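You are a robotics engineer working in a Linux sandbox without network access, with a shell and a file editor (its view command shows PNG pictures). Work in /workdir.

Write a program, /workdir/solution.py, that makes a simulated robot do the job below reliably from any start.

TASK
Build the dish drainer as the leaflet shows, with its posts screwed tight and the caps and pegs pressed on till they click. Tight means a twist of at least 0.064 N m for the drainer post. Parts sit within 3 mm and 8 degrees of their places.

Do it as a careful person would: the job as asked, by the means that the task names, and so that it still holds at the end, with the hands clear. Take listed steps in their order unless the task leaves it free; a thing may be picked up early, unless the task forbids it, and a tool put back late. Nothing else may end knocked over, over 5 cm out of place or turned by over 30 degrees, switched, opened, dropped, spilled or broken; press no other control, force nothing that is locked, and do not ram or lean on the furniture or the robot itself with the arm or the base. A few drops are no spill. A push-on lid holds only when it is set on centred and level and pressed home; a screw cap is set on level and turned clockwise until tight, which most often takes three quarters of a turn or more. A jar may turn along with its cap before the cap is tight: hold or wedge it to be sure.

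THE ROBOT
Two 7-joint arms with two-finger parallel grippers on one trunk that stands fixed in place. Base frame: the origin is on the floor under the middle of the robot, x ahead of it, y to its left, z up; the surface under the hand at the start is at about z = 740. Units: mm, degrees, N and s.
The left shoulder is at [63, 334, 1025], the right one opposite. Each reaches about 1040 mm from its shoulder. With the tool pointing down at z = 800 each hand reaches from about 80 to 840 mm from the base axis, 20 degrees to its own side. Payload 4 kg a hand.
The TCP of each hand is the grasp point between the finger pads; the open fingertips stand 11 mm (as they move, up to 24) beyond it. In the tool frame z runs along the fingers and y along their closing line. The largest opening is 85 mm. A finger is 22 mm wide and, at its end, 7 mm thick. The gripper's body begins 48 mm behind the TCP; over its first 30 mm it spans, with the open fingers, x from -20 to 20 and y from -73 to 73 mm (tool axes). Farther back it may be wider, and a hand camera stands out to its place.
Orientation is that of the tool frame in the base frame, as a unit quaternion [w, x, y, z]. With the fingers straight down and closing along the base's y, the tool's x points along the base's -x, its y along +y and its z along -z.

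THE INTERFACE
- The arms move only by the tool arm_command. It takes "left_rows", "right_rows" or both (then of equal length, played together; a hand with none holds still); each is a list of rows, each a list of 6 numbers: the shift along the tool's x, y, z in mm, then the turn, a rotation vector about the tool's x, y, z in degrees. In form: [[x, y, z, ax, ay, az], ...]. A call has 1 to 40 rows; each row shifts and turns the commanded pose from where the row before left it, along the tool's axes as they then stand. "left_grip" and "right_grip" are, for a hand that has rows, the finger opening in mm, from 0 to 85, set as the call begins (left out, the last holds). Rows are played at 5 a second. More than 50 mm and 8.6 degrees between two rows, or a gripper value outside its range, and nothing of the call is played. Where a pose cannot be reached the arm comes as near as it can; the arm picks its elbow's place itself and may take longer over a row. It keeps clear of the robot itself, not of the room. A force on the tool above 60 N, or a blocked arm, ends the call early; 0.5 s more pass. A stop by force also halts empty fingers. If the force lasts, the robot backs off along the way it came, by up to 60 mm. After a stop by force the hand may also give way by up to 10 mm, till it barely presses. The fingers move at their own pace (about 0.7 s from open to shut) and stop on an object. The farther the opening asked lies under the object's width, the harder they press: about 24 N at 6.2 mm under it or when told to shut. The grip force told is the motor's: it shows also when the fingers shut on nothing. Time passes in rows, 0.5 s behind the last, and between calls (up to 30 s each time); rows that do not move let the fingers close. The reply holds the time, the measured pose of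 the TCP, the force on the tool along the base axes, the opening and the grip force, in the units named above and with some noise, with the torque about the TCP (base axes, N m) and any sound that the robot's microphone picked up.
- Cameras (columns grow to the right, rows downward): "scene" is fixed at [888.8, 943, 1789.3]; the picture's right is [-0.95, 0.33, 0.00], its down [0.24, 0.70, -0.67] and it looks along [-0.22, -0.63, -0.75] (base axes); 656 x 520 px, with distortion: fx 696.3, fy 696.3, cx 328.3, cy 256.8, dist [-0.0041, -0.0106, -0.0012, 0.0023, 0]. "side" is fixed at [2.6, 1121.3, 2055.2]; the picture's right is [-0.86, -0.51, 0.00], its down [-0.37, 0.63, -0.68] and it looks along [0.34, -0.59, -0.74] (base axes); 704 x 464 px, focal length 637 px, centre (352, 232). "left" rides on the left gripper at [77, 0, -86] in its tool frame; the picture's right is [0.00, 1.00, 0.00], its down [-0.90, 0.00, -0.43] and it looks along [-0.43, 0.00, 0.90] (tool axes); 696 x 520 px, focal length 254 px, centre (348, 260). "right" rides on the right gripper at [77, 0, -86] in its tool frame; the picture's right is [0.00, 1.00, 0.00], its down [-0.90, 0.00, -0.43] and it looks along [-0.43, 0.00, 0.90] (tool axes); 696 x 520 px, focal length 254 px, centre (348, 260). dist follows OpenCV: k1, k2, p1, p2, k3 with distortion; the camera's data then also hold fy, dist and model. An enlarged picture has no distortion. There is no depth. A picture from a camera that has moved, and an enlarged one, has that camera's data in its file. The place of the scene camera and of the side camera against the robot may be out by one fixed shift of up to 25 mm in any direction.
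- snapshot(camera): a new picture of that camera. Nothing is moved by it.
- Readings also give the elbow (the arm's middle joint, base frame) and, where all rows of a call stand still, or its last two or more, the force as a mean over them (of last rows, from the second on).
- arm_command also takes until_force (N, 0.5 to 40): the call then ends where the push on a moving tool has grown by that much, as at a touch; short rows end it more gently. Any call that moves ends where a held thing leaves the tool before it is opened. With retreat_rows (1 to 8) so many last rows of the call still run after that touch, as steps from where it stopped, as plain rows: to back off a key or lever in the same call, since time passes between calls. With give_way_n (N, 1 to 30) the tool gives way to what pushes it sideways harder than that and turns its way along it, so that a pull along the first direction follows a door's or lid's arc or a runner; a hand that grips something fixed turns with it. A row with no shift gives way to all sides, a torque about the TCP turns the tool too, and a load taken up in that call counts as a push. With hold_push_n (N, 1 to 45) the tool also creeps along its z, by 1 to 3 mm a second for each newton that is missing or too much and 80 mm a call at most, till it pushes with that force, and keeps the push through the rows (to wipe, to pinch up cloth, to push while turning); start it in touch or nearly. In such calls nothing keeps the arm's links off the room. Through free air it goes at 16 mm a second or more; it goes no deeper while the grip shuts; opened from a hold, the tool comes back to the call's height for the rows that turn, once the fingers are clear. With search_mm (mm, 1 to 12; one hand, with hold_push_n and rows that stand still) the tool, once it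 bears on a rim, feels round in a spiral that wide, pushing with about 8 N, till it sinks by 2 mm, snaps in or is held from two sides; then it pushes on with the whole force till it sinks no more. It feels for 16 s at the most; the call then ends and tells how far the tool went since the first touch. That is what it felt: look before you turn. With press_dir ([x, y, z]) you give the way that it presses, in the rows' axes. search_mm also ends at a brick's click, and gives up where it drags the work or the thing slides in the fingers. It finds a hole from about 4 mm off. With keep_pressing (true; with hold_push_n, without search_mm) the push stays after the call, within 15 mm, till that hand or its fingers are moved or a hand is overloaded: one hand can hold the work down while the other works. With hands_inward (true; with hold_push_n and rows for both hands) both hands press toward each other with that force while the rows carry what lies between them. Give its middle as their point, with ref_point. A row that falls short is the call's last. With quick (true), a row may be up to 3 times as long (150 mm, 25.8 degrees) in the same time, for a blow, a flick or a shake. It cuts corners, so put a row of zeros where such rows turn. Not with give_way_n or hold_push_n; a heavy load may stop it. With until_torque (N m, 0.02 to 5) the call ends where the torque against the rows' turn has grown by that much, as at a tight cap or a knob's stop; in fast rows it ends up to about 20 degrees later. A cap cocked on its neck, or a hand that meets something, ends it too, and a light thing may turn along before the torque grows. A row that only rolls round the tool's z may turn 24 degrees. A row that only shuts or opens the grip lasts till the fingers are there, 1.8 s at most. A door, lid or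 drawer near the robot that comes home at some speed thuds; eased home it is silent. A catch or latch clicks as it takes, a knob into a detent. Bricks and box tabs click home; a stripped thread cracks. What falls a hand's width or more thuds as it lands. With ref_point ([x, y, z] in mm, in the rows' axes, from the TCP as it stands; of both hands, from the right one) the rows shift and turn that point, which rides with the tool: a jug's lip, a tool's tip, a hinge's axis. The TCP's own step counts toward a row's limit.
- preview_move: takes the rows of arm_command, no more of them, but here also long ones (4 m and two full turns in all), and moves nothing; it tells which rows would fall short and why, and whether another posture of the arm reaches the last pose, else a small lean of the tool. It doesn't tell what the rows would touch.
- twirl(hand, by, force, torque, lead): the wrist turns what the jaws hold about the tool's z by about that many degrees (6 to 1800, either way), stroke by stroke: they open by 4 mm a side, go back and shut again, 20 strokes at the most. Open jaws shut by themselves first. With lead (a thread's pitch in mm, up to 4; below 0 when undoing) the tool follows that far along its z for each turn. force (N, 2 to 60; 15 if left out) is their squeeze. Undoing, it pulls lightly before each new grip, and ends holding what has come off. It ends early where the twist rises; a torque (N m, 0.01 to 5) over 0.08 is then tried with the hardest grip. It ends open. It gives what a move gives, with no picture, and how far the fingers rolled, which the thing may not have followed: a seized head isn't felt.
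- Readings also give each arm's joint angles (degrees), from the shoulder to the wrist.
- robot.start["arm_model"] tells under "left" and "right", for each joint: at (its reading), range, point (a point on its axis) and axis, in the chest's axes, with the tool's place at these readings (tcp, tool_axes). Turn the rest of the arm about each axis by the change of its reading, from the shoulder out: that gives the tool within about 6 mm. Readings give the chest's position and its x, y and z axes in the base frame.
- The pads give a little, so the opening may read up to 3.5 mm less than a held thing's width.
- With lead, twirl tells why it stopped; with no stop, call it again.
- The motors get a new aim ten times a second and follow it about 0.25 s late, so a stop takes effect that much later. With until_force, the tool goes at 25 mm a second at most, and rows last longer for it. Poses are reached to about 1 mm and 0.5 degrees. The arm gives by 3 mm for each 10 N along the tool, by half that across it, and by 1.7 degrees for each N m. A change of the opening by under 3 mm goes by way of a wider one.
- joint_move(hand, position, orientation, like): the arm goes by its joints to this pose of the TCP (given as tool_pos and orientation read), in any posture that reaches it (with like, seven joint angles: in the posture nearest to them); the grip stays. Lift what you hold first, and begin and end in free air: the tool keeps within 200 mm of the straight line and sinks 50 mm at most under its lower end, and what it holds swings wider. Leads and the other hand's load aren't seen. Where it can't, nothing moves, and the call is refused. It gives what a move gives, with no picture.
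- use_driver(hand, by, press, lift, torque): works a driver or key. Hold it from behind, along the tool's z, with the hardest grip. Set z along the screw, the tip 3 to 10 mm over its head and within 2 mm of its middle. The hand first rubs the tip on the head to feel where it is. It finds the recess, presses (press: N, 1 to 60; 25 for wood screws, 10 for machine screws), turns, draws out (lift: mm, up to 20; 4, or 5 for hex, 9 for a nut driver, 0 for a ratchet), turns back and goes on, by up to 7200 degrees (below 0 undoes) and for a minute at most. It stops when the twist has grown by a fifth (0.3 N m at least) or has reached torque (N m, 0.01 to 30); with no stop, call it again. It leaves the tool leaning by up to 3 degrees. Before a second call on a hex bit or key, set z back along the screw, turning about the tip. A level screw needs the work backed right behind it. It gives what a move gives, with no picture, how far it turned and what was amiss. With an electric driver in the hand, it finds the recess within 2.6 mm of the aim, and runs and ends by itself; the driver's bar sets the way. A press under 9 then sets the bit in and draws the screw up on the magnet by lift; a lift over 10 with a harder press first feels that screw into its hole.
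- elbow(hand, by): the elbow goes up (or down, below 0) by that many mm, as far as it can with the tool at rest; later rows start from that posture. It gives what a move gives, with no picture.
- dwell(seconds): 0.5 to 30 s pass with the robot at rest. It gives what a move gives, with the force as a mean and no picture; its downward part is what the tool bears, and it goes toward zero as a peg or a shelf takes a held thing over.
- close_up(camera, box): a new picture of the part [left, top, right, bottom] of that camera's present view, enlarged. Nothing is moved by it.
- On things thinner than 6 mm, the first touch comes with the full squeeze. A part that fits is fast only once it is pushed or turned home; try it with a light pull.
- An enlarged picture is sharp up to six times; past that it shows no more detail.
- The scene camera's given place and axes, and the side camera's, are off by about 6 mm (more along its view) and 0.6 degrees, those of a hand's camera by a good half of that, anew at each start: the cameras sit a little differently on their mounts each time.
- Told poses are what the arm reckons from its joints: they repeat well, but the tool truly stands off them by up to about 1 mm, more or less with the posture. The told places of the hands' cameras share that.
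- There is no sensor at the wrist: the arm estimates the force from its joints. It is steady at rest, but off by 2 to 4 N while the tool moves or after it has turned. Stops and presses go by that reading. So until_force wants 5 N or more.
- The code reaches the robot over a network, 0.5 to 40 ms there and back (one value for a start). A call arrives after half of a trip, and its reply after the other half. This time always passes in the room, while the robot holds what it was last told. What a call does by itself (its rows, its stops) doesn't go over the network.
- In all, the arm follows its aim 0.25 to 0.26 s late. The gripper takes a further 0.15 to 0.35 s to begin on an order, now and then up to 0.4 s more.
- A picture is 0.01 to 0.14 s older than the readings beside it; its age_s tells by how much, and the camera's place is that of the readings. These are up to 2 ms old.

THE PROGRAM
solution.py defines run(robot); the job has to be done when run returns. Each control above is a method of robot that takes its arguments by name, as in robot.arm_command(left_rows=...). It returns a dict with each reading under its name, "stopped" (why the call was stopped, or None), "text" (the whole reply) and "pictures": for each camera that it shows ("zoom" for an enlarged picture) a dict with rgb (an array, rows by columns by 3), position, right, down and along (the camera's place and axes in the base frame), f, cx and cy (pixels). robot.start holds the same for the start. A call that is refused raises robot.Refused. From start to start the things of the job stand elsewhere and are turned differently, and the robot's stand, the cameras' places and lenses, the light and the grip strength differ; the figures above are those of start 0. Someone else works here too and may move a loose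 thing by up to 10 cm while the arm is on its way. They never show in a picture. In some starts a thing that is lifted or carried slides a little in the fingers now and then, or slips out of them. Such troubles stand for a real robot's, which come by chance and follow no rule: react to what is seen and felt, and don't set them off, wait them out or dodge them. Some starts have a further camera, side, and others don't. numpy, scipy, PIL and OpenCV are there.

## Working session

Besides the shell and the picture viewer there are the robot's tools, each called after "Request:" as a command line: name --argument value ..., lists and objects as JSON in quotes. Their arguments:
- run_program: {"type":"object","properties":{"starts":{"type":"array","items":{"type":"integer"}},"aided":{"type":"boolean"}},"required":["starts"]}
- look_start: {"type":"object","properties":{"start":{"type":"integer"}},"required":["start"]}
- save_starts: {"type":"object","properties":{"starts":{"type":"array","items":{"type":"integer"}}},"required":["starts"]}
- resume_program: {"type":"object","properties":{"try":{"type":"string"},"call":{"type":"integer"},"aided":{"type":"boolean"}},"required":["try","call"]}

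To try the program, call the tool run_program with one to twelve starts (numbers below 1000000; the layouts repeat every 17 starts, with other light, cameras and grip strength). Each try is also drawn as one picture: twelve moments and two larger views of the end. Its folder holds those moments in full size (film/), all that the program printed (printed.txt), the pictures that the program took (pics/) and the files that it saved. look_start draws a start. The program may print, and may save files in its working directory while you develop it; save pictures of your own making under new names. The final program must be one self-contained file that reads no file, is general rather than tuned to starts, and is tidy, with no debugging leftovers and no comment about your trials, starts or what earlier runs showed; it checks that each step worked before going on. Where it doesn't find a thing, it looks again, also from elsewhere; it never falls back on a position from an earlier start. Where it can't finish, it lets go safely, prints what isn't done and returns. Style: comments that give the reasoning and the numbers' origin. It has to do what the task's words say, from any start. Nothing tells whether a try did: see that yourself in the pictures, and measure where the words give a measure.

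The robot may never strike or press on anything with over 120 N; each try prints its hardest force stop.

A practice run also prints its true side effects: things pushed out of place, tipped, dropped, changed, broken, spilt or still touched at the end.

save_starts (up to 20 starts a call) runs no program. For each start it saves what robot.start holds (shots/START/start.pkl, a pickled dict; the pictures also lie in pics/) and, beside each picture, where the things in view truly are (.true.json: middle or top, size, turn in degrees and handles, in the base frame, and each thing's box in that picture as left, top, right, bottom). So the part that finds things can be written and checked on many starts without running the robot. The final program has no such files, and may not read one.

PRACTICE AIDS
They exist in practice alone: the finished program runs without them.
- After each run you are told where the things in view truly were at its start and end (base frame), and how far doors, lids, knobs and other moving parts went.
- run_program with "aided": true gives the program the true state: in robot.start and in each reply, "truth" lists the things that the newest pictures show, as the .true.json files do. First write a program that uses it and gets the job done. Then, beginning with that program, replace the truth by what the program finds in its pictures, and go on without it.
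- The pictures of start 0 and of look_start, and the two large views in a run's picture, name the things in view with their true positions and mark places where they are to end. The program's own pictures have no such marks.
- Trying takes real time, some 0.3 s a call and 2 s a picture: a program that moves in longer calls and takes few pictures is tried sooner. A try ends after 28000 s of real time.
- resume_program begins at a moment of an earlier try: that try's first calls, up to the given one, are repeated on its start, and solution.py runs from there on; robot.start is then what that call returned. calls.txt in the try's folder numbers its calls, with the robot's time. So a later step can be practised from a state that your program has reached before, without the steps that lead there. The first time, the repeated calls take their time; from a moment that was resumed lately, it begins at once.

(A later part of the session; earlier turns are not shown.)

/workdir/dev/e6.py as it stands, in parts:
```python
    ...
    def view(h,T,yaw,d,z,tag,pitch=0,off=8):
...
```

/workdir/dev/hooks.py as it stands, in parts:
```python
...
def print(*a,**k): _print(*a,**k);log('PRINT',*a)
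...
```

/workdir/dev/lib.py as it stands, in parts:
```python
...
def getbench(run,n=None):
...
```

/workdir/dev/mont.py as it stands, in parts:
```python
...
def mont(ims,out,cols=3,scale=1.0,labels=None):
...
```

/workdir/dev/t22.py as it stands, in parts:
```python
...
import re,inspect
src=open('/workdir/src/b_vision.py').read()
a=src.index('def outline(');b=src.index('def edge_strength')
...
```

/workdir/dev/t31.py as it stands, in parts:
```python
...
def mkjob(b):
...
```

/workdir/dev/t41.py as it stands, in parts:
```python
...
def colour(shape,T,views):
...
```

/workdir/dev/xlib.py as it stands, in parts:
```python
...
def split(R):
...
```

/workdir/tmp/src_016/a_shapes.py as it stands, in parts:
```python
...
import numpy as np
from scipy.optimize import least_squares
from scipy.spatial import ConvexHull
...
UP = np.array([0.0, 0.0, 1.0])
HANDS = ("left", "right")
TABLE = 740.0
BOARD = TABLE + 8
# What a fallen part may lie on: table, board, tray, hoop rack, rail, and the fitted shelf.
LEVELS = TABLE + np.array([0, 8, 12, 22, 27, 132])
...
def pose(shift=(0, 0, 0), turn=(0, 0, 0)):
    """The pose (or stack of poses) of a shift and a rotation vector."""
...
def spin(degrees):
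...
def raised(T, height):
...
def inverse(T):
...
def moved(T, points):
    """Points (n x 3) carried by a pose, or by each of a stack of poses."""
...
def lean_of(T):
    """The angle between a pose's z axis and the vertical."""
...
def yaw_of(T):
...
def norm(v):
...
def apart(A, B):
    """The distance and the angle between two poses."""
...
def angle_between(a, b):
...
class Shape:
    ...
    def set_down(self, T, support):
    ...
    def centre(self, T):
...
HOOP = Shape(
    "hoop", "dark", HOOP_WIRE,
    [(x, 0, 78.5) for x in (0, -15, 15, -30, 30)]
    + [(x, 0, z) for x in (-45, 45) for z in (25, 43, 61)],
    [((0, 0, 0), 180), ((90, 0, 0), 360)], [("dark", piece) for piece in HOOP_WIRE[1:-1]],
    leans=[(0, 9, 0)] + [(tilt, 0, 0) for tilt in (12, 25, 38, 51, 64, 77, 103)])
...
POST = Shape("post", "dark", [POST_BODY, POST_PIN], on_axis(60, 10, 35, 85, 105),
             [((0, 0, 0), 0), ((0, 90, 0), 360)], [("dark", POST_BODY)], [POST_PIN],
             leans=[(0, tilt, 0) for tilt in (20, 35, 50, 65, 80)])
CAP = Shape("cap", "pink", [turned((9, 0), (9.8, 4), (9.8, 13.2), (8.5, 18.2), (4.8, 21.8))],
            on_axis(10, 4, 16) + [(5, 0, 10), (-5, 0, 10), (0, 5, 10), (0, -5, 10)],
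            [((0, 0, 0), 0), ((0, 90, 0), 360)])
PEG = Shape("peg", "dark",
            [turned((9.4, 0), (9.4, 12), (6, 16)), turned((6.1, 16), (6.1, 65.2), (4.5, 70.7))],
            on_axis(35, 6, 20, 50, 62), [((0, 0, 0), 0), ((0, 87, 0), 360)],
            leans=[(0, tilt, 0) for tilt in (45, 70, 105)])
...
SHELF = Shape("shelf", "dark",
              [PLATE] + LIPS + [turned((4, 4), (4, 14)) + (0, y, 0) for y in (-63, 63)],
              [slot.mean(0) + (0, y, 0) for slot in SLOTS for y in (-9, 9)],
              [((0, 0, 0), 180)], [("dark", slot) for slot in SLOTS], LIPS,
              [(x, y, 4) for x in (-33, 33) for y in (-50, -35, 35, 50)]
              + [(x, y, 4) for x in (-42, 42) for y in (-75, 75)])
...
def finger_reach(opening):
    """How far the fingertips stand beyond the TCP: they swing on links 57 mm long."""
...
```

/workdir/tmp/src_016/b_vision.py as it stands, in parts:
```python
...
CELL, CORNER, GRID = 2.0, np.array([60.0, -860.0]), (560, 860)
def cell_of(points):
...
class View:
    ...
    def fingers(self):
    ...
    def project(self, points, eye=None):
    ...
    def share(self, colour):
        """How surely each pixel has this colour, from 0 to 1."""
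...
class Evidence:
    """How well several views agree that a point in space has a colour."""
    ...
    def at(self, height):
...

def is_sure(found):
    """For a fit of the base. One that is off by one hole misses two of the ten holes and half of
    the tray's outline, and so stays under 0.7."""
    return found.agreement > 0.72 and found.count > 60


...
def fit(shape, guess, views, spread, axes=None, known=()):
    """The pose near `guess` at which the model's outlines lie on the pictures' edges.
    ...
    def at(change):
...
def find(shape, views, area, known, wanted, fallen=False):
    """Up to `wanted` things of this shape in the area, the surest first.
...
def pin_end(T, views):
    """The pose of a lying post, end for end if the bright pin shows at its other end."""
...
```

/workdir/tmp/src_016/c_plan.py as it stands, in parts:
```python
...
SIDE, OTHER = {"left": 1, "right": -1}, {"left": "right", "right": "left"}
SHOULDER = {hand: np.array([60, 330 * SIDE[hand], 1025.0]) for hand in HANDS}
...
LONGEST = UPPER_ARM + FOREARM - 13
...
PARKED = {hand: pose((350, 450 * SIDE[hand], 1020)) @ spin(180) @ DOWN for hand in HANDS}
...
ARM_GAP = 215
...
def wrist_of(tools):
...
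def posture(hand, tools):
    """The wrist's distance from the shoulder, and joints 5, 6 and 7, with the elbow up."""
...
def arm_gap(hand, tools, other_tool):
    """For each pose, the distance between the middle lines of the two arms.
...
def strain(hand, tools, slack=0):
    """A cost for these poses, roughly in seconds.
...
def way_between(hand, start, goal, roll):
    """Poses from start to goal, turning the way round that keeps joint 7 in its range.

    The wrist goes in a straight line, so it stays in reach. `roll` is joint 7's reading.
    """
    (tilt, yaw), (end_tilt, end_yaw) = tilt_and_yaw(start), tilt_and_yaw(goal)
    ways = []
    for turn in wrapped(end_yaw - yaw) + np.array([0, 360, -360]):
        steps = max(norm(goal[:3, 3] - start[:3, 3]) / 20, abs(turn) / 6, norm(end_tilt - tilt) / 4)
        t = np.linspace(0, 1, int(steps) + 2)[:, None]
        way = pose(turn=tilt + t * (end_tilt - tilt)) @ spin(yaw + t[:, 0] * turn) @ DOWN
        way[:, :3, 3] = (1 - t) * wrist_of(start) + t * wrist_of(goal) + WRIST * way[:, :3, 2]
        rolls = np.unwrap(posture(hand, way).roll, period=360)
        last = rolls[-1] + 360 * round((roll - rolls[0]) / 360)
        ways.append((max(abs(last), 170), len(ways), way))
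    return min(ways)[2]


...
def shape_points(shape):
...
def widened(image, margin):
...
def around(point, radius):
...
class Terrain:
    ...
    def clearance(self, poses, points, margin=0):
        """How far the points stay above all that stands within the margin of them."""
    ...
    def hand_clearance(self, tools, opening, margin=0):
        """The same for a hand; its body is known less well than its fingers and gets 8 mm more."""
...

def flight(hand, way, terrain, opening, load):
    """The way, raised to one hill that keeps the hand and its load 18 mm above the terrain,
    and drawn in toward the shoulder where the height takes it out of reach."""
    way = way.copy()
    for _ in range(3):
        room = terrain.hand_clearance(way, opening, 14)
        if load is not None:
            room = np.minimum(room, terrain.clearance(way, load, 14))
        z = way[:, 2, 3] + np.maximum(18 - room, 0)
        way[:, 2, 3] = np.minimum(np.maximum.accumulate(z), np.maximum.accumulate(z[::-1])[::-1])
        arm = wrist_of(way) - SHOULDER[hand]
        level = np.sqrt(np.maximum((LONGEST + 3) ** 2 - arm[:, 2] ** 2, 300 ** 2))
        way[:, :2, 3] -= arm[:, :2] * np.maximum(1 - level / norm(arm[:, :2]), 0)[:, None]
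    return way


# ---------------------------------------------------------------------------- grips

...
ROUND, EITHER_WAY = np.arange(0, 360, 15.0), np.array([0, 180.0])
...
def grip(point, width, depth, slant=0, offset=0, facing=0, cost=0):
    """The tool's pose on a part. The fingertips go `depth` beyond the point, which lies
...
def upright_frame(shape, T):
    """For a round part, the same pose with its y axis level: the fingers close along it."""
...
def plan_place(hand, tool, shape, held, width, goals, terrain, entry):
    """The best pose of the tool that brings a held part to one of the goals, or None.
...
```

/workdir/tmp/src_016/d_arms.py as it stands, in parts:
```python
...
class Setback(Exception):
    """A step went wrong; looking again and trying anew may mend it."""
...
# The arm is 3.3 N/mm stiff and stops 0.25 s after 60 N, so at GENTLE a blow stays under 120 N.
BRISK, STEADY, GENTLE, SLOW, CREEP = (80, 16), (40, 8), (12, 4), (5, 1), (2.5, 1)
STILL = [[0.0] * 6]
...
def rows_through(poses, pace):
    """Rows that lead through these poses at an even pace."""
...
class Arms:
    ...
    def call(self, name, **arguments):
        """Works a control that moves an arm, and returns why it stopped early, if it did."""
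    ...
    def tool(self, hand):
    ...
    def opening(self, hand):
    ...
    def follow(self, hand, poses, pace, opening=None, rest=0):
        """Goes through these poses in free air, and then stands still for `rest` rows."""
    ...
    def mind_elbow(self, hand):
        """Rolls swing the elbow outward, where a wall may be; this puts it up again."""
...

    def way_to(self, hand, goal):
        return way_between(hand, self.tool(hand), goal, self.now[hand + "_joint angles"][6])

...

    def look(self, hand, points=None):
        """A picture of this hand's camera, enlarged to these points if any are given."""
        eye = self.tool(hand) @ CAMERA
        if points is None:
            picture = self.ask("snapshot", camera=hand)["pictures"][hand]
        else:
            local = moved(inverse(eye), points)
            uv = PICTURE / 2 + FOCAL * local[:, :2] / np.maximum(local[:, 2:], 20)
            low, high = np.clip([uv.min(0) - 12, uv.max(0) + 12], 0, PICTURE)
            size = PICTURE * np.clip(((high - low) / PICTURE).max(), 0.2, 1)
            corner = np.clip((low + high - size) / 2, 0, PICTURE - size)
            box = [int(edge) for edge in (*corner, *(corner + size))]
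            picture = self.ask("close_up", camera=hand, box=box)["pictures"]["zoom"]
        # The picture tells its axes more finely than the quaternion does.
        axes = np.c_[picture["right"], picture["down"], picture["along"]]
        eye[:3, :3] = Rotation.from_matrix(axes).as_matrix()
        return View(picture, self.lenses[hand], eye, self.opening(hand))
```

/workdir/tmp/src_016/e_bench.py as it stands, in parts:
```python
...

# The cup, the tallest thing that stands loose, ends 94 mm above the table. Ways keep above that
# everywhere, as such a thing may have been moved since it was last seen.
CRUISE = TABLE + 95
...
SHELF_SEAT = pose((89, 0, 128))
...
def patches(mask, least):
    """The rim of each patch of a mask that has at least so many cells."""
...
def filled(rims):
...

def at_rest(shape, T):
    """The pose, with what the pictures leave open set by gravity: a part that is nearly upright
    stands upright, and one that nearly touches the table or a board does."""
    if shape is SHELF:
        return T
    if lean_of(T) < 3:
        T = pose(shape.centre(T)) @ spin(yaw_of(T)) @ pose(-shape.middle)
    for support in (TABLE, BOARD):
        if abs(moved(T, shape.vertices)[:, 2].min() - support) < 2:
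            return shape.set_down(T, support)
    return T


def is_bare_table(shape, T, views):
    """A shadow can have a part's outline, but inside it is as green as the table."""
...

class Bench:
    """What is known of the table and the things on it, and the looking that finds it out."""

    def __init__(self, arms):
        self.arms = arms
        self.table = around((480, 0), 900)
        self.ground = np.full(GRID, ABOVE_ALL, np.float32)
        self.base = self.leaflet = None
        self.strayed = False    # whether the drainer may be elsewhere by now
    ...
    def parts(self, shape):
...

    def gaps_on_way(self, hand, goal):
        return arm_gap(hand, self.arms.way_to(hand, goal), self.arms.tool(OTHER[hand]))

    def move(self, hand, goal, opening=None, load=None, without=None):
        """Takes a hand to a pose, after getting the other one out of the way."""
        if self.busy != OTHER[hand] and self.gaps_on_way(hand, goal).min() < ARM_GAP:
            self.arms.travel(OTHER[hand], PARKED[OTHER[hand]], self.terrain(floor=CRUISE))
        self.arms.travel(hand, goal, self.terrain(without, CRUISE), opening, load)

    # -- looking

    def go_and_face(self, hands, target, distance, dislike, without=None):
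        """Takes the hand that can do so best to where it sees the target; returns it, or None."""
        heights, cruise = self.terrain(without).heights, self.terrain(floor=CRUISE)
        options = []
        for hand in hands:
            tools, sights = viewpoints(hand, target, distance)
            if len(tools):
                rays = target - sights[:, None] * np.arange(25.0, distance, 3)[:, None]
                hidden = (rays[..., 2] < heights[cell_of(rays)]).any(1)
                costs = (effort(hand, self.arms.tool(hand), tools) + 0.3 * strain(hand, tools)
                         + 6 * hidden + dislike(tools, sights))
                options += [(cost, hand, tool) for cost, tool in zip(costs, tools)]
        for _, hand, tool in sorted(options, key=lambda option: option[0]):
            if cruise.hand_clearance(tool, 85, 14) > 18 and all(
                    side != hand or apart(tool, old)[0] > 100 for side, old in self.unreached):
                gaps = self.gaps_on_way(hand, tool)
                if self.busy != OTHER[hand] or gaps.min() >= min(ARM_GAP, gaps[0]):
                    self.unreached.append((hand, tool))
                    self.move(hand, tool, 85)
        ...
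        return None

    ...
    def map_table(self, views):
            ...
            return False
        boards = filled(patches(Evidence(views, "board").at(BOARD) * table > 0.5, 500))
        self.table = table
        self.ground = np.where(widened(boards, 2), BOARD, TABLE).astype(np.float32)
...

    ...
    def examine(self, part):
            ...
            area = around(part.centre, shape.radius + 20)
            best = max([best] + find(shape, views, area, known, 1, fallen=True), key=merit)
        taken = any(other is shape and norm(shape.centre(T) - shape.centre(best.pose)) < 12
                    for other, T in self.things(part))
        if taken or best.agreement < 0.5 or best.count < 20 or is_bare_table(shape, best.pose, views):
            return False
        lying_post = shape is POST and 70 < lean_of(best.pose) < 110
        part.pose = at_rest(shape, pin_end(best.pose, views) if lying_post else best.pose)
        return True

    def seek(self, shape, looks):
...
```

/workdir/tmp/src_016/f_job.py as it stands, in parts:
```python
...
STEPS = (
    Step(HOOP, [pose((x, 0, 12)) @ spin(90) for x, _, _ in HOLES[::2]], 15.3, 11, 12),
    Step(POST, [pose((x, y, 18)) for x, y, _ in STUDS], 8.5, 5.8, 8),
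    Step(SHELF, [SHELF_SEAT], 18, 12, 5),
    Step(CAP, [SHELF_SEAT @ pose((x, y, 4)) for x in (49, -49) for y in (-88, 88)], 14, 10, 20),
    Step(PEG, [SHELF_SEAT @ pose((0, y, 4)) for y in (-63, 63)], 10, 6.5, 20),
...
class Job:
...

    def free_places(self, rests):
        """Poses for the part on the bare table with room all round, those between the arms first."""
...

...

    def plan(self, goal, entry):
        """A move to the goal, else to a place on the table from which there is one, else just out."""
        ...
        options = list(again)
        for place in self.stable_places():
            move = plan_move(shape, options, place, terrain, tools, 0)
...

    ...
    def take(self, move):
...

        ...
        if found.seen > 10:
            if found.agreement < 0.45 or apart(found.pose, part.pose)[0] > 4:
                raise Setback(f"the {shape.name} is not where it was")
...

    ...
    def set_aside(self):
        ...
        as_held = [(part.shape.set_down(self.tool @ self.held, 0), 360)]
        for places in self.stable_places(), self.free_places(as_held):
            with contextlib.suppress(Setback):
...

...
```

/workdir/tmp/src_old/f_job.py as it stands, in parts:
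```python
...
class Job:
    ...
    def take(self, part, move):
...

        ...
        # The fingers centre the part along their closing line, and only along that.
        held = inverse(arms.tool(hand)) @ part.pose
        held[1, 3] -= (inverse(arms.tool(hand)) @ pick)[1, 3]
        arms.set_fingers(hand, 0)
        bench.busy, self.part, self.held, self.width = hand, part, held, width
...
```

```bash
cd /workdir; python3 - <<'E'
import re
def sub(f,a,b,n=1):
    s=open(f).read();assert s.count(a)>=1,(f,a);assert n!=1 or s.count(a)==1,(f,a,s.count(a));open(f,'w').write(s.replace(a,b))
A,B,C,D,E,F=['src/'+x for x in('a_shapes.py','b_vision.py','c_plan.py','d_arms.py','e_bench.py','f_job.py')]
sub(A,"from scipy.optimize","from scipy.ndimage import grey_closing, maximum_filter1d\nfrom scipy.optimize")
# --- plan
sub(C,"norm(goal[:3, 3] - start[:3, 3]) / 20, abs(turn) / 6, norm(end_tilt - tilt) / 4)","norm(goal[:3, 3] - start[:3, 3]) / 8, abs(turn) / 3, norm(end_tilt - tilt) / 2)")
s=open(C).read()
i=s.index("def flight(");j=s.index("# ---------------------------------------------------------------------------- grips")
s=s[:i]+'''def distance_to(mask):
    return CELL * cv2.distanceTransform((mask == 0).astype(np.uint8), cv2.DIST_L2, 5)


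def detour(hand, way, load, traps):
    """The way, bent so that the load passes over the traps as little as it can.

    The bend is a sum of five waves, found by ever finer random draws."""
    hazard = 0.1 + cv2.GaussianBlur(widened(traps.astype(np.float32), 14), (0, 0), 20 / CELL)
    orders = np.arange(1, 6)
    waves = np.sin(np.pi * np.outer(np.linspace(0, 1, len(way)), orders)) / orders
    track = moved(way, load[np.linspace(0, len(load) - 1, 12).astype(int)])
    best, draw = 0, np.random.default_rng(0).normal(size=(250, 5, 3)) * (1, 1, 0)
    draw[0] = 0
    for spread in (80, 50, 30, 15):
        trials = best + spread * draw
        shifts = waves @ trials
        lengths = norm(np.diff(way[:, :3, 3] + shifts, axis=1))
        risks = hazard[cell_of(track + shifts[:, :, None])].mean(2)[:, 1:]
        tools = (pose(shifts[:, ::5]) @ way[::5]).reshape(-1, 4, 4)
        strained = np.isinf(strain(hand, tools, 3)).reshape(len(trials), -1)
        best = trials[np.argmin((lengths * risks).sum(1) + 100 * strained.sum(1))]
    return pose(waves @ best) @ way


def flight(hand, way, terrain, opening, load):
    """The way, with the hand 18 mm or more above the terrain, and drawn in toward the shoulder
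    where the height takes it out of reach.

    An empty hand flies over one hill. A load, given by its points in the tool frame, keeps low
    so as to land softly if it slips, but high enough to fall clear of the fingers."""
    way, planned = way.copy(), way[:, 2, 3].copy()
    for _ in range(3):
        lack = 18 - terrain.hand_clearance(way, opening, 14)
        if load is None:
            z = np.maximum(way[:, 2, 3] + lack, planned)
            z = np.minimum(np.maximum.accumulate(z), np.maximum.accumulate(z[::-1])[::-1])
        else:
            tips = moved(way, [(0, 0, finger_reach(opening))])[:, 0, 2]
            fall = np.clip(moved(way, load)[..., 2].max(1) - tips + 4, 24, 45)
            z = way[:, 2, 3] + np.maximum(lack, fall - terrain.clearance(way, load, 14))
            z[[0, -1]] = np.maximum(z, planned)[[0, -1]]
            z = grey_closing(maximum_filter1d(z, 5), 9)
        way[:, 2, 3] = z
        arm = wrist_of(way) - SHOULDER[hand]
        level = np.sqrt(np.maximum((LONGEST + 3) ** 2 - arm[:, 2] ** 2, 300 ** 2))
        way[:, :2, 3] -= arm[:, :2] * np.maximum(1 - level / norm(arm[:, :2]), 0)[:, None]
    return way


'''+s[j:]
open(C,'w').write(s)
# --- arms
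sub(D,"BRISK, STEADY, GENTLE, SLOW, CREEP = (80, 16), (40, 8), (12, 4), (5, 1), (2.5, 1)","BRISK, STEADY, LADEN, GENTLE, SLOW, CREEP = (80, 16), (40, 8), (25, 8), (12, 4), (5, 1), (2.5, 1)")
s=open(D).read()
i=s.index("    def way_to(");j=s.index("    def look(")
s=s[:i]+'''    def is_wound(self, hand):
        """Where the elbow passes over the shoulder, joints 1 and 3 may swing round by half a
        turn. Joint 1 then meets its end as soon as the elbow has to go inward or outward."""
        return abs(self.now[hand + "_joint angles"][0]) > 105

    def unwind(self, hand):
        """For a parked hand: its elbow is right over the shoulder, so the hand hardly moves."""
        joints = self.now[hand + "_joint angles"]
        self.call("joint_move", hand=hand, position=self.now[hand + "_tool_pos"],
                  orientation=self.now[hand + "_orientation"],
                  like=[-22, 5, 0, joints[3], 0, joints[5], joints[6]])

    def way_to(self, hand, goal):
        return way_between(hand, self.tool(hand), goal, self.now[hand + "_joint angles"][6])

    def travel(self, hand, way, terrain, opening=None, load=None):
        """Goes straight up, along the way above the terrain, and straight down to its end;
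        tells whether it got there."""
        goal = way[-1]
        for width in {round(self.opening(hand)), round(opening or self.opening(hand))}:
            way = flight(hand, way, terrain, width, load)
        if way[:, 2, 3].max() > 1200:
            raise Setback(f"there is no clear way for the {hand} hand")
        if apart(self.tool(hand), way[0])[0] > 3:
            self.follow(hand, way[:1], STEADY if load is None else LADEN)
        # The elbow swings by half the roll, so it is minded after each 70 degrees.
        legs = int(np.ptp(np.unwrap(posture(hand, way).roll, period=360)) / 70) + 1
        for leg in np.array_split(way, legs):
            self.follow(hand, leg, BRISK if load is None else LADEN, opening)
            self.mind_elbow(hand)
        distance, angle = apart(self.tool(hand), way[-1])
        if distance < 10 and angle < 3:
            self.follow(hand, [way[-1], goal], GENTLE, rest=2)
            return True
        self.call("elbow", hand=hand, by=300)
        return False

'''+s[j:]
open(D,'w').write(s)
# --- bench
sub(E,'''# The cup, the tallest thing that stands loose, ends 94 mm above the table. Ways keep above that
# everywhere, as such a thing may have been moved since it was last seen.''','''# The cup, the tallest thing that stands loose, ends 94 mm above the table. An empty hand keeps
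# above that everywhere, as such a thing may have been moved since it was last seen.''')
s=open(E).read()
i=s.index("    def gaps_on_way(");j=s.index("    # -- looking")
s=s[:i]+'''    def traps(self, without):
        """Where a part that falls is hard to get back: among tall things, and off the table."""
        return (self.terrain(without).heights > TABLE + 40) | (widened(1 - self.table, 24) > 0)

    def gaps(self, hand, way):
        return arm_gap(hand, way, self.arms.tool(OTHER[hand]))

    def fly(self, hand, goal, opening, part):
        """Goes to a pose after getting the other hand out of the way; tells whether it got there."""
        arms, other, cruise = self.arms, OTHER[hand], self.terrain(floor=CRUISE)
        way, terrain, load = arms.way_to(hand, goal), cruise, None
        if part is not None:
            load = moved(inverse(arms.tool(hand)) @ part.pose, shape_points(part.shape))
            way, terrain = detour(hand, way, load, self.traps(part)), self.terrain(part)
        if self.busy != other and self.gaps(hand, way).min() < ARM_GAP:
            arms.travel(other, arms.way_to(other, PARKED[other]), cruise)
        try:
            return arms.travel(hand, way, terrain, opening, load)
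        finally:
            if part is not None:
                part.pose = arms.tool(hand) @ held

    def move(self, hand, goal, opening=None, part=None):
        """Takes a hand, and the part in it, to a pose."""
        for attempt in range(3):
            if self.arms.is_wound(hand) and (part is None or attempt):
                if self.fly(hand, PARKED[hand], None, part):
                    self.arms.unwind(hand)
            if self.fly(hand, goal, opening, part):
                return
        raise Setback(f"the {hand} hand does not reach its goal")

'''+s[j:]
s=s.replace('''            load = moved(inverse(arms.tool(hand)) @ part.pose, shape_points(part.shape))
''','''            held = inverse(arms.tool(hand)) @ part.pose
            load = moved(held, shape_points(part.shape))
''')
open(E,'w').write(s)
sub(E,"gaps = self.gaps_on_way(hand, tool)","gaps = self.gaps(hand, self.arms.way_to(hand, tool))")
E
grep -n "bench.move\|self.move" src/*.py
```

```text
src/e_bench.py:159:                    self.move(hand, tool, 85)
src/e_bench.py:191:            self.move(hand, pose((x, y * SIDE[hand], 1030)) @ spin(yaw * SIDE[hand]) @ DOWN, 85)
src/f_job.py:131:        bench.move(hand, raised(move.pick, rise), opening)
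src/f_job.py:173:            bench.move(self.hand, place, load=moved(self.held, shape_points(part.shape)), without=part)
src/f_job.py:276:                bench.move(hand, raised(place, 22), 0)
src/f_job.py:312:        self.bench.move(hand, raised(stroke[0], 45), 14 + LEAVE_GAP)
src/f_job.py:420:            self.bench.move(hand, PARKED[hand])
```

```bash
cd /workdir; python3 - <<'E'
def sub(f,a,b,n=1):
    s=open(f).read();assert s.count(a)>=1,(f,a);assert n!=1 or s.count(a)==1,(f,a,s.count(a));open(f,'w').write(s.replace(a,b))
A,B,C,D,E,F=['src/'+x for x in('a_shapes.py','b_vision.py','c_plan.py','d_arms.py','e_bench.py','f_job.py')]
s=open(E).read()
i=s.index("    def fly(");j=s.index("    # -- looking")
s=s[:i]+'''    def fly(self, hand, goal, opening, part, load):
        """Goes to a pose after getting the other hand out of the way; tells whether it got there."""
        arms, other, cruise = self.arms, OTHER[hand], self.terrain(floor=CRUISE)
        way = arms.way_to(hand, goal)
        if part:
            way = detour(hand, way, load, self.traps(part))
        if self.busy != other and self.gaps(hand, way).min() < ARM_GAP:
            arms.travel(other, arms.way_to(other, PARKED[other]), cruise)
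        return arms.travel(hand, way, self.terrain(part) if part else cruise, opening, load)

    def move(self, hand, goal, opening=None, part=None, held=None):
        """Takes a hand to a pose. It may hold a part, at the pose `held` in its tool frame."""
        load = moved(held, shape_points(part.shape)) if part else None
        for attempt in range(3):
            if self.arms.is_wound(hand) and (attempt or not part):
                if self.fly(hand, PARKED[hand], None, part, load):
                    self.arms.unwind(hand)
            if self.fly(hand, goal, opening, part, load):
                return
        raise Setback(f"the {hand} hand does not reach its goal")

'''+s[j:]
# resting and trust
i=s.index("def at_rest(");j=s.index("class Bench:")
s=s[:i]+'''def at_rest(shape, found, views, known, heights):
    """The fitted pose, with what the pictures leave open set by gravity.

    A part that is within 8 degrees and 4 mm of resting on level ground is fitted anew as resting
    there. Else, one that is nearly upright, as in a rack, is taken to be upright."""
    T, middle = upright_frame(shape, found.pose), pose(shape.centre(found.pose))
    for (rest, _), turn in itertools.product(shape.rests, EITHER_WAY):
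        up = (T @ spin(turn))[:3, :3] @ rest[2, :3]
        level = middle @ pose(turn=np.degrees(np.cross(up, UP))) @ inverse(middle) @ T
        level = shape.set_down(level, heights[cell_of(moved(level, shape.cores))].max())
        if angle_between(up, UP) < 8 and norm(shape.centre(level) - middle[:3, 3]) < 4:
            again = fit(shape, level, views, (2, 2, 0.1, 0.1, 0.1, 2), known=known)
            if again.agreement > found.agreement - 0.1:
                return again.pose
    if lean_of(T) < 3 and shape is not SHELF:
        T = middle @ spin(yaw_of(T)) @ pose(-shape.middle)
    return shape.set_down(T, max(moved(T, shape.vertices)[:, 2].min(), TABLE))


'''+s[j:]
s=s.replace('''            best = max([best] + find(shape, views, area, known, 1, fallen=True), key=merit)
''','''            best = max([best] + find(shape, views, area, known, 1, fallen=True), key=merit)
''')
s=s.replace('''        if taken or best.agreement < 0.5 or best.count < 20 or is_bare_table(shape, best.pose, views):
            return False
        lying_post = shape is POST and 70 < lean_of(best.pose) < 110
        part.pose = at_rest(shape, pin_end(best.pose, views) if lying_post else best.pose)
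        return True
''','''        if taken or best.count < 20 or trust(shape, best, views) < 0.9:
            return False
        if shape is POST and 70 < lean_of(best.pose) < 110:
            best = best._replace(pose=pin_end(best.pose, views))
        part.pose = at_rest(shape, best, views, known, self.terrain(part).heights)
        return True
''')
s=s.replace('''        boards = filled(patches(Evidence(views, "board").at(BOARD) * table > 0.5, 500))
''','''        wood = patches(Evidence(views, "board").at(BOARD) * table > 0.5, 500)
        boards = filled(cv2.boxPoints(cv2.minAreaRect(rim)).astype(np.int32) for rim in wood)
''')
open(E,'w').write(s)
sub(B,'''def is_sure(found):''','''def trust(shape, found, views):
    """Shadows and the edges of other things can match 0.55 of a part's outline, or 0.75 where
    they lack its colour. So the share of its cores that have the colour counts in too."""
    shares = [cv2.remap(view.share(shape.colour), view.project(moved(found.pose, shape.cores))[None]
                        .astype(np.float32), None, cv2.INTER_LINEAR) for view in views]
    return found.agreement + np.mean(shares) / 3


def is_sure(found):''')
sub(F,"bench.move(self.hand, place, load=moved(self.held, shape_points(part.shape)), without=part)","bench.move(self.hand, place, part=part, held=self.held)")
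s=open(F).read()
i=s.index("    def free_places(");j=s.index("    def plan(self")
s=s[:i]+'''    def free_places(self, rests, hands):
        """Poses for the part on the bare table or tray, with room all round and in good reach of
        each of these hands in turn; those between the arms come first."""
        shape, heights = self.part.shape, self.bench.terrain(self.part).heights
        level = sum(distance_to(np.abs(heights - z) > 1.5) for z in (TABLE, TRAY_FLOOR))
        room = np.minimum(level, distance_to(self.bench.traps(self.part)) - 15) - shape.radius
        spots = CORNER + CELL * np.moveaxis(np.indices(GRID), 0, -1)
        costs = np.where(room > 4, norm(spots - (450, 0)) - 4 * np.minimum(room, 55), np.inf)
        places = []
        for hand in hands * 6:
            own = np.where(np.abs(norm(spots - SHOULDER[hand][:2]) - 490) < 190, costs, np.inf)
            if np.isfinite(own.min()):
                spot = spots.reshape(-1, 2)[own.argmin()]
                costs[around(spot, 100) > 0] = np.inf
                ground = pose((*spot, heights[cell_of(spot)]))
                places += [ground @ spin(yaw) @ pose(shape.centre(rest) * (-1, -1, 0)) @ rest
                           for rest, period in rests for yaw in range(0, max(period, 1), 45)]
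        return places

    def stable_places(self, hands):
        """A hoop has to lie, as it can't stand on its own."""
        shape = self.part.shape
        return self.free_places(shape.rests[1:] if shape is HOOP else shape.rests[:2], hands)

'''+s[j:]
open(F,'w').write(s)
sub(F,"for place in self.stable_places():","for place in self.stable_places(HANDS):")
sub(F,"for places in self.stable_places(), self.free_places(as_held):","for places in self.stable_places((self.hand,)), self.free_places(as_held, (self.hand,)):")
sub(F,"apart(found.pose, part.pose)[0] > 4:","norm(shape.centre(found.pose) - part.centre) > 5:")
sub(A,"BOARD = TABLE + 8\n","BOARD, TRAY_FLOOR = TABLE + 8, TABLE + 12\n")
E
cat > dev/t42.py <<'E'
# routes
exec(open('/workdir/dev/t31.py').read().split("if __name__")[0])
ims=[]
for run in sys.argv[1:]:
  b=getbench(run);j=mkjob(b)
  for step in STEPS:
    seats=[SEAT for SEAT in b.S.get('seats',{}).get(step.shape.name,step.seats)]
    h=b.terrain().heights
    im=cv2.applyColorMap(np.clip((h-TABLE)**.5*18,0,255).astype(np.uint8),cv2.COLORMAP_BONE)[...,::-1].copy();im[b.table==0]=(60,0,0);im=cv2.resize(im,None,fx=2,fy=2,interpolation=0)
    for seat in seats:
        goal=b.base@seat;part=min(b.parts(step.shape),key=lambda e:norm(e.centre-goal[:3,3]));j.part=part
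        m=j.plan(goal,step.entry);held=inverse(m.pick)@part.pose;tool=raised(m.pick,24);T=b.terrain(part)
        place=plan_place(m.hand,tool,step.shape,held,m.grip.width,[m.goal],T,step.entry if m.goal is goal else 0)
        way=way_between(m.hand,tool,raised(place,step.entry+25),posture(m.hand,tool).roll);load=moved(held,shape_points(step.shape))
        t=time.time();w=detour(m.hand,way,load,b.traps(part));t=time.time()-t;w=flight(m.hand,w,T,m.grip.width,load)
        P=moved(w@held,[(0,0,0)])[:,0];rows=len(rows_through(np.array([tool,*w]),LADEN))
        print(run,step.shape.name,m.hand,m.goal is goal,'rows',rows,'%.1fs'%t,'inf',np.isinf(strain(m.hand,w,5)).sum(),'z',(P[::max(1,len(P)//16),2]-TABLE).round().astype(int))
        for p in P:
            c=cv2.applyColorMap(np.uint8([[np.clip((p[2]-TABLE)*1.4,0,255)]]),cv2.COLORMAP_JET)[0,0,::-1];cv2.circle(im,(int(p[1]-CORNER[1]),int(p[0]-CORNER[0])),3,tuple(map(int,c)),-1)
        b.loose.remove(part);b.fitted.append((step.shape,seat))
    if step.shape in(HOOP,POST,CAP,PEG): ims.append(im[::-1,::-1][330:1000,250:-250].copy())
mont(ims,'/workdir/tmp/a.png',4 if len(ims)>4 else 2,.4)
E
python3 dev/t42.py 016_start31 015_start21 014_start24
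```

```text
016_start31 hoop left True rows 10 0.1s inf 0 z [54 54 54 54 54 54 54 54 54 54 53 51 51 51 51 51 51 51 51 51 51 51 51 51 51 51 52 52 52]
016_start31 hoop left True rows 10 0.0s inf 0 z [50 50 50 50 50 52 54 54 54 54 54 54 54 54 54 54 54 51 51 51 51 51 51 51 51 51 51 52 52 52]
016_start31 hoop left True rows 11 0.0s inf 0 z [47 47 47 47 47 47 47 47 47 47 47 47 53 54 54 54 54 54 54 54 54 52 52 52 52 52 52 52 52 52 52]
016_start31 hoop left True rows 11 0.0s inf 0 z [47 47 47 47 47 47 47 47 47 54 54 54 54 52 52 52 52]
016_start31 hoop left True rows 12 0.1s inf 0 z [47 47 47 47 47 47 47 47 47 47 47 47 54 54 54 52 52]
016_start31 post left True rows 22 0.1s inf 0 z [64 64 64 64 64 64 64 64 64 71 68 56 56 56 56 56 71]
016_start31 post right True rows 19 0.1s inf 0 z [64 64 65 65 65 65 65 65 65 65 71 71 71 71 71 71 71 71]
016_start31 post left True rows 21 0.1s inf 0 z [64 64 64 68 68 68 68 68 75 75 75 65 65 65 65 65 65 71]
016_start31 post left True rows 20 0.1s inf 0 z [64 64 70 71 71 64 64 64 64 64 64 64 64 64 64 64 71 71 71]
016_start31 shelf right True rows 15 0.0s inf 0 z [ 33  33  34  34  42  43  43  44  45 153 172 172 172 172 172 171 171]
016_start31 cap right True rows 19 0.1s inf 0 z [ 47  47  47  44  44  44  44  44  44  44  44  44  44  44  56  86 117 117 117 133 156 170 171]
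016_start31 cap right True rows 24 0.1s inf 0 z [ 32  32  32  32  32  43  43  62  65  64  51  50  50  50 113 146 146 146 160 174]
016_start31 cap left True rows 24 0.1s inf 0 z [ 43  43  47  47  47  47  47  47  47  47  58  60  58  58  58  58 127 161 170 171]
016_start31 cap left True rows 21 0.1s inf 0 z [ 47  43  43  43  43  43  43  43  43  66  68  68  68  93 109 124 137 165 171]
016_start31 peg left True rows 17 0.0s inf 0 z [ 46  46  46  46  47  47  47  47  53  90 173 183 183 183 183 182 183 183]
016_start31 peg right True rows 13 0.0s inf 0 z [ 42  42  42  42  42  42  42  42  42  42  48  48  48  48  48  48  48  48  54  79 173 173 183 183 183 183]
016_start31 cup right True rows 24 0.1s inf 0 z [ 32  32  32  32  32  32  32  32  32  32  32  32  32  58  68  94 174 174 174 174 174]
015_start21 hoop left True rows 13 0.0s inf 0 z [47 47 47 47 50 50 50 51 51 51 51 51 51 51 51 51 51 51 52]
015_start21 hoop left True rows 15 0.0s inf 0 z [47 47 47 47 50 50 51 51 51 51 51 51 51 51 51 51 51 51 51 52]
015_start21 hoop left True rows 15 0.1s inf 0 z [47 47 47 47 47 47 47 47 47 50 50 50 50 50 51 51 51 51 51 51 52 52]
015_start21 hoop left True rows 16 0.1s inf 0 z [47 47 47 47 47 47 47 47 47 47 47 47 47 50 50 50 50 50 50 51 51 51 52]
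015_start21 hoop left True rows 17 0.1s inf 0 z [47 47 47 47 47 47 47 47 47 47 47 47 50 50 51 51 52]
015_start21 post left True rows 12 0.0s inf 0 z [64 64 64 64 64 64 64 64 64 64 64 64 64 64 71 71 71]
015_start21 post left True rows 8 0.0s inf 0 z [64 64 64 64 64 64 64 64 64 64 64 64 64 64 71 71 71 71 71 71]
015_start21 post left True rows 19 0.1s inf 0 z [64 64 68 68 68 68 68 68 68 68 63 56 56 56 56 71 71 71]
015_start21 post left True rows 14 0.0s inf 0 z [64 64 64 64 64 64 68 68 68 68 68 68 68 68 68 68 68 71 71 71]
015_start21 shelf right True rows 26 0.1s inf 0 z [ 40  33  33  33  33  33  43 151 169 169 169 169 169 169 169 170 170 170 170]
015_start21 cap left True rows 23 0.1s inf 0 z [ 76  76  71  64  44  44  43  43  61  72  80 117 135 151 174 174 174]
015_start21 cap left True rows 14 0.0s inf 0 z [ 47  47  47  60  60  79  81  81  81  81 105 110 110 123 146 169 170 170]
015_start21 cap left True rows 18 0.1s inf 0 z [ 32  32  32  32  32  63  69  83  95 106 110 128 129 141 158 165 164 173 174 174 174 173 173]
015_start21 cap left True rows 20 0.1s inf 0 z [ 47  47  47  47  47  47  47  47  47  59  73  77  77  78 123 169 170]
015_start21 peg right True rows 19 0.1s inf 0 z [ 93  93  93  86  62  50  50  50  50  50  50  50  50  50  74 110 173 183 183]
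015_start21 peg right True rows 23 0.1s inf 0 z [ 40  40  40  48  48  48  49  49  49  61  88  88  89  89 107 134 190 190 190 190]
015_start21 cup right True rows 25 0.1s inf 0 z [ 32  32  32  32  32  32  32  32  32  32  32  32  32  48  63  83 156 226 226 226 226]
014_start24 hoop left True rows 13 0.0s inf 0 z [47 47 47 47 47 47 47 47 47 47 47 47 47 51 51 51 51 51 51 51 51 51 51 51 51 51 51 51 52 52 52]
014_start24 hoop left True rows 13 0.0s inf 0 z [47 47 47 47 47 47 47 47 51 51 51 51 51 51 51 51 52]
014_start24 hoop left True rows 14 0.0s inf 0 z [47 47 47 47 47 47 47 47 47 51 51 51 51 51 51 51 51 51 52]
014_start24 hoop left True rows 15 0.1s inf 0 z [47 47 47 47 47 47 47 47 47 47 47 47 51 51 51 51 51 51 51 51 52 52]
014_start24 hoop left True rows 18 0.1s inf 0 z [47 47 47 47 47 47 47 47 47 47 47 51 51 51 51 52]
014_start24 post left True rows 14 0.1s inf 0 z [68 68 68 68 68 68 68 68 67 67 65 65 65 65 65 71 71 71 71]
014_start24 post left True rows 20 0.1s inf 0 z [64 64 68 68 68 68 68 68 68 71 71 71 57 57 57 57 71 71 71]
014_start24 post left True rows 13 0.0s inf 0 z [64 64 64 64 68 68 68 68 68 68 68 68 68 68 68 68 71 71 71]
014_start24 post left True rows 24 0.1s inf 0 z [68 68 68 68 68 68 68 68 68 68 65 65 65 57 57 57 57 57 71 71 71]
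014_start24 shelf right True rows 18 0.1s inf 0 z [ 53  54  54  55  55 177 178 178 179 177 175 174 173 172 171 171 171 171 172 172 172]
014_start24 cap left True rows 15 0.0s inf 4 z [ 78  78  78  78  78  78  74  62  62  62  62  62  62  62  62  62  62  66  79  79  79 105 109 123 152 165 170 174 174 174]
014_start24 cap left True rows 28 0.1s inf 32 z [ 32  32  38  38  32  32  32  32  32  43  43  43  94 144 178 178 176 174 174]
014_start24 cap left True rows 20 0.1s inf 0 z [ 43  43  43  43  43  43  43  47  47  47  47  47  59  89 114 152 170 174]
014_start24 cap left True rows 38 0.1s inf 0 z [ 26  26  32  32  32  34  34  35  45  84 100 101  99  44  44  44  55 133 174]
014_start24 peg right True rows 23 0.1s inf 0 z [ 54  54  54  54  54  54  54  54  54  54  54  54  54  82  97 101 117 136 191 191 191 191]
014_start24 peg right True rows 19 0.1s inf 0 z [ 50  50  50  50  50  50  50  50  50  50  50  51  75 117 173 183 183]
014_start24 cup right True rows 27 0.1s inf 0 z [ 32  32  32  32  32  32  32  32  32  32  32  48  71 156 226 226 226]
```

View /workdir/tmp/a.png

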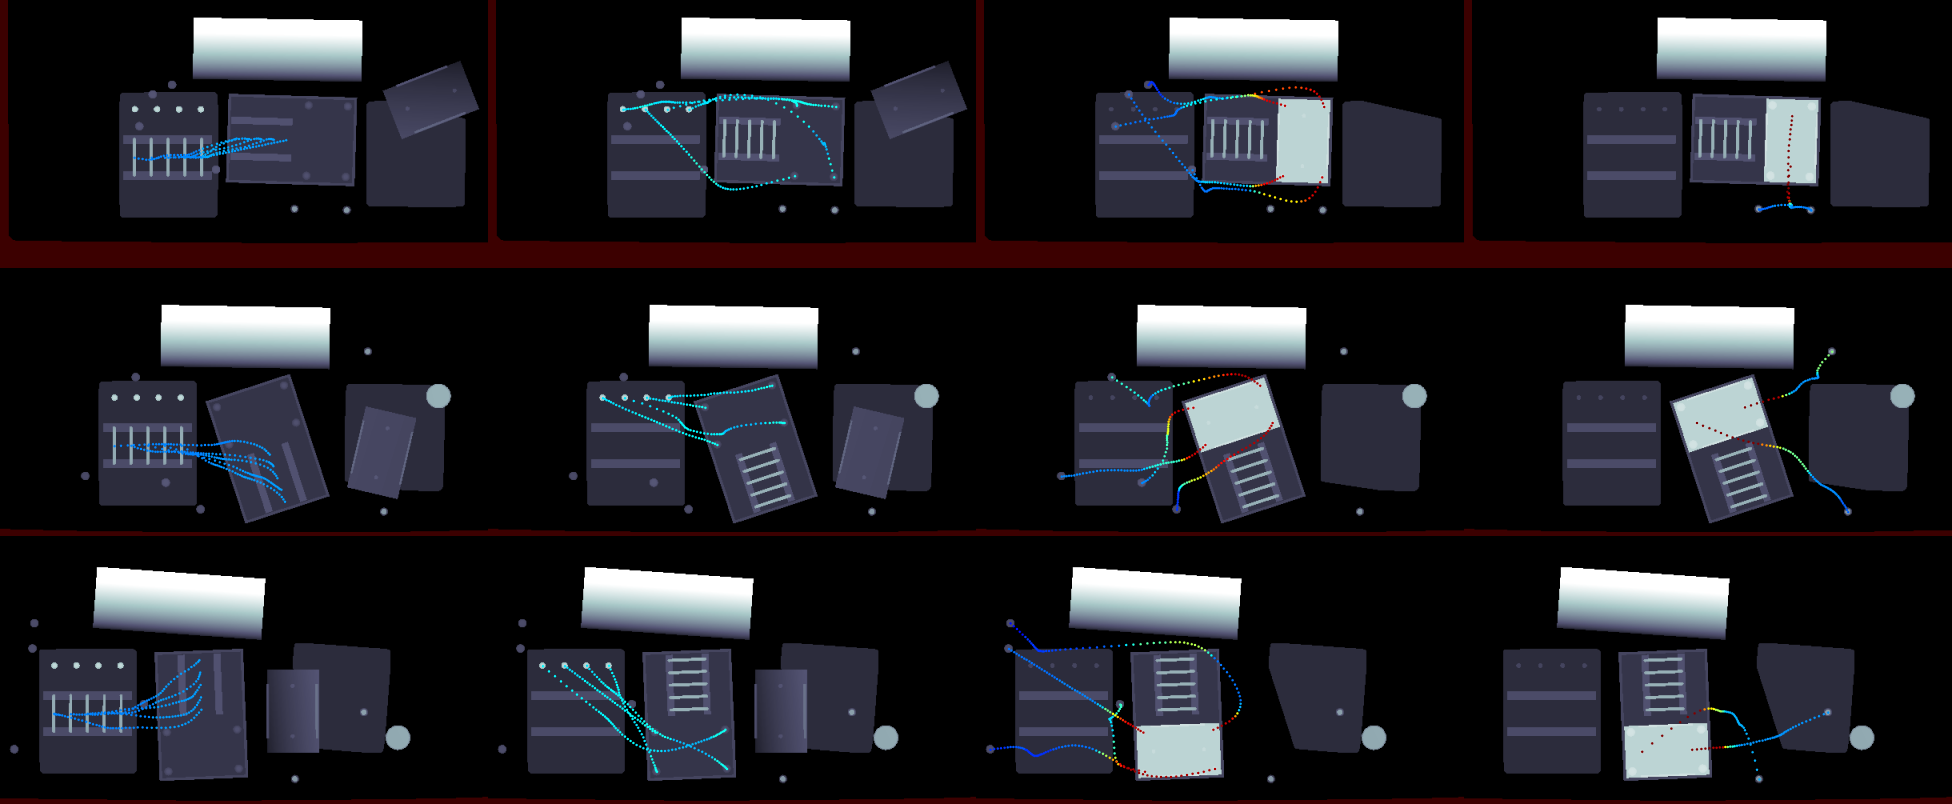

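```bash
cd /workdir; python3 - <<'E'
def sub(f,a,b,n=1):
    s=open(f).read();assert s.count(a)>=1,(f,a);assert n!=1 or s.count(a)==1,(f,a,s.count(a));open(f,'w').write(s.replace(a,b))
A,B,C,D,E,F=['src/'+x for x in('a_shapes.py','b_vision.py','c_plan.py','d_arms.py','e_bench.py','f_job.py')]
sub(E,'''        """Where a part that falls is hard to get back: among tall things, and off the table."""
        return (self.terrain(without).heights > TABLE + 40) | (widened(1 - self.table, 24) > 0)
''','''        """How hard a part is to get back from each place that it may fall on: hard among tall
        things and at the table's edge, and hardest through the shelf's hole for the cup."""
        traps = np.maximum(self.terrain(without).heights > TABLE + 40, widened(1 - self.table, 24))
        return traps * (1 + 3 * around((self.base @ SHELF_SEAT)[:3, 3], 27))
''')
sub('dev/t42.py',"        for p in P:","        bad=np.isinf(strain(m.hand,w,5))\n        if bad.any(): print(np.c_[np.array(posture(m.hand,w[bad])).T,wrist_of(w[bad])[:,0],arm_gap(m.hand,w[bad],PARKED[OTHER[m.hand]])][::4])\n        for p in P:")
E
python3 dev/t42.py 014_start24 016_start31 014_start17 | grep -v "hoop\|post"
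```

```text
014_start24 shelf right True rows 18 0.1s inf 0 z [ 53  54  54  55  55 177 178 178 179 177 175 174 173 172 171 171 171 171 172 172 172]
014_start24 cap left True rows 15 0.0s inf 4 z [ 78  78  78  78  78  78  74  62  62  62  62  62  62  62  62  62  62  66  79  79  79 105 109 123 152 165 170 174 174 174]
[[288.71   0.14  28.79  90.06 308.63 645.58]]
014_start24 cap left True rows 31 0.1s inf 3 z [ 26  26  26  38  47  47  47  47  47  47  47  47  98 175 178 176 174 174 174]
[[287.36   0.89  21.41  32.96 329.71 675.53]]
014_start24 cap left True rows 20 0.1s inf 0 z [ 43  43  43  43  43  43  43  47  47  47  47  47  59  89 114 152 170 174]
014_start24 cap left True rows 38 0.1s inf 0 z [ 26  26  32  32  32  34  34  35  45  84 100 101  99  44  44  44  55 133 174]
014_start24 peg right True rows 25 0.1s inf 0 z [ 54  54  54  54  54  54  54  54  54  72  74  74  78  99 113 135 191 191 191 194 194 194]
014_start24 peg right True rows 19 0.1s inf 0 z [ 50  50  50  50  50  50  50  50  50  50  50  51  75 117 173 183 183]
014_start24 cup right True rows 26 0.1s inf 0 z [ 32  32  32  32  32  32  32  32  32  32  59 156 178 226 226 226 226]
016_start31 shelf right True rows 15 0.0s inf 0 z [ 33  33  34  34  42  43  43  44  45 153 172 172 172 172 172 171 171]
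016_start31 cap right True rows 19 0.1s inf 0 z [ 47  47  47  44  44  44  44  44  44  44  44  44  44  44  56  86 117 117 117 133 156 170 171]
016_start31 cap right True rows 24 0.1s inf 0 z [ 32  32  32  32  32  43  43  62  65  64  51  50  50  50 113 146 146 146 160 174]
016_start31 cap left True rows 24 0.1s inf 0 z [ 43  43  47  47  47  47  47  47  47  47  58  60  58  58  58  58 127 161 170 171]
016_start31 cap left True rows 21 0.1s inf 0 z [ 47  43  43  43  43  43  43  43  43  66  68  68  68  93 109 124 137 165 171]
016_start31 peg left True rows 24 0.0s inf 0 z [ 72  72  72  72  72  61  61  61  61  72 121 134 134 191 191 193 193 193]
016_start31 peg right True rows 13 0.0s inf 0 z [ 48  48  48  48  48  48  48  48  48  48  48  48  48  48  75  75  93 117 173 173 173 183 183 183 183 183]
016_start31 cup right True rows 24 0.1s inf 0 z [ 32  32  32  32  32  32  32  32  32  32  32  32  32  58  77 141 174 174 174 174 174]
014_start17 shelf right True rows 18 0.0s inf 0 z [156 156 156 156 156 175 175 175 175 175 175 174 173 172 171 171 172 172 172]
014_start17 cap right True rows 25 0.1s inf 0 z [ 82  82  96 114 124 124 124 124 147 174 174 174 165 165 165 174]
014_start17 cap left True rows 24 0.1s inf 0 z [ 33  33  47  47  47  47  33  32  25  25  25  25  25  25 106 170 171]
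014_start17 cap left True rows 27 0.1s inf 0 z [ 32  32  32  32  32  35  47  47  47  47  47  51 120 155 162 163 174 174 174]
014_start17 cap left True rows 22 0.1s inf 0 z [ 38  38  47  47  47  47  47  47  47  47  47  47  47  58  62  62 147 170 171]
014_start17 peg right True rows 22 0.1s inf 0 z [ 50  50  50  50  50  50  50  50  50  50  50  50  50  66 115 173 173 183]
014_start17 peg right True rows 31 0.1s inf 0 z [ 49  49  49  49  49  49  49  49  49  49  49  49  49 104 115 191 191 191]
014_start17 cup right True rows 23 0.1s inf 0 z [ 32  32  32  32  32  32  32  44  44  44 156 178 178 178 183 209 209]
```

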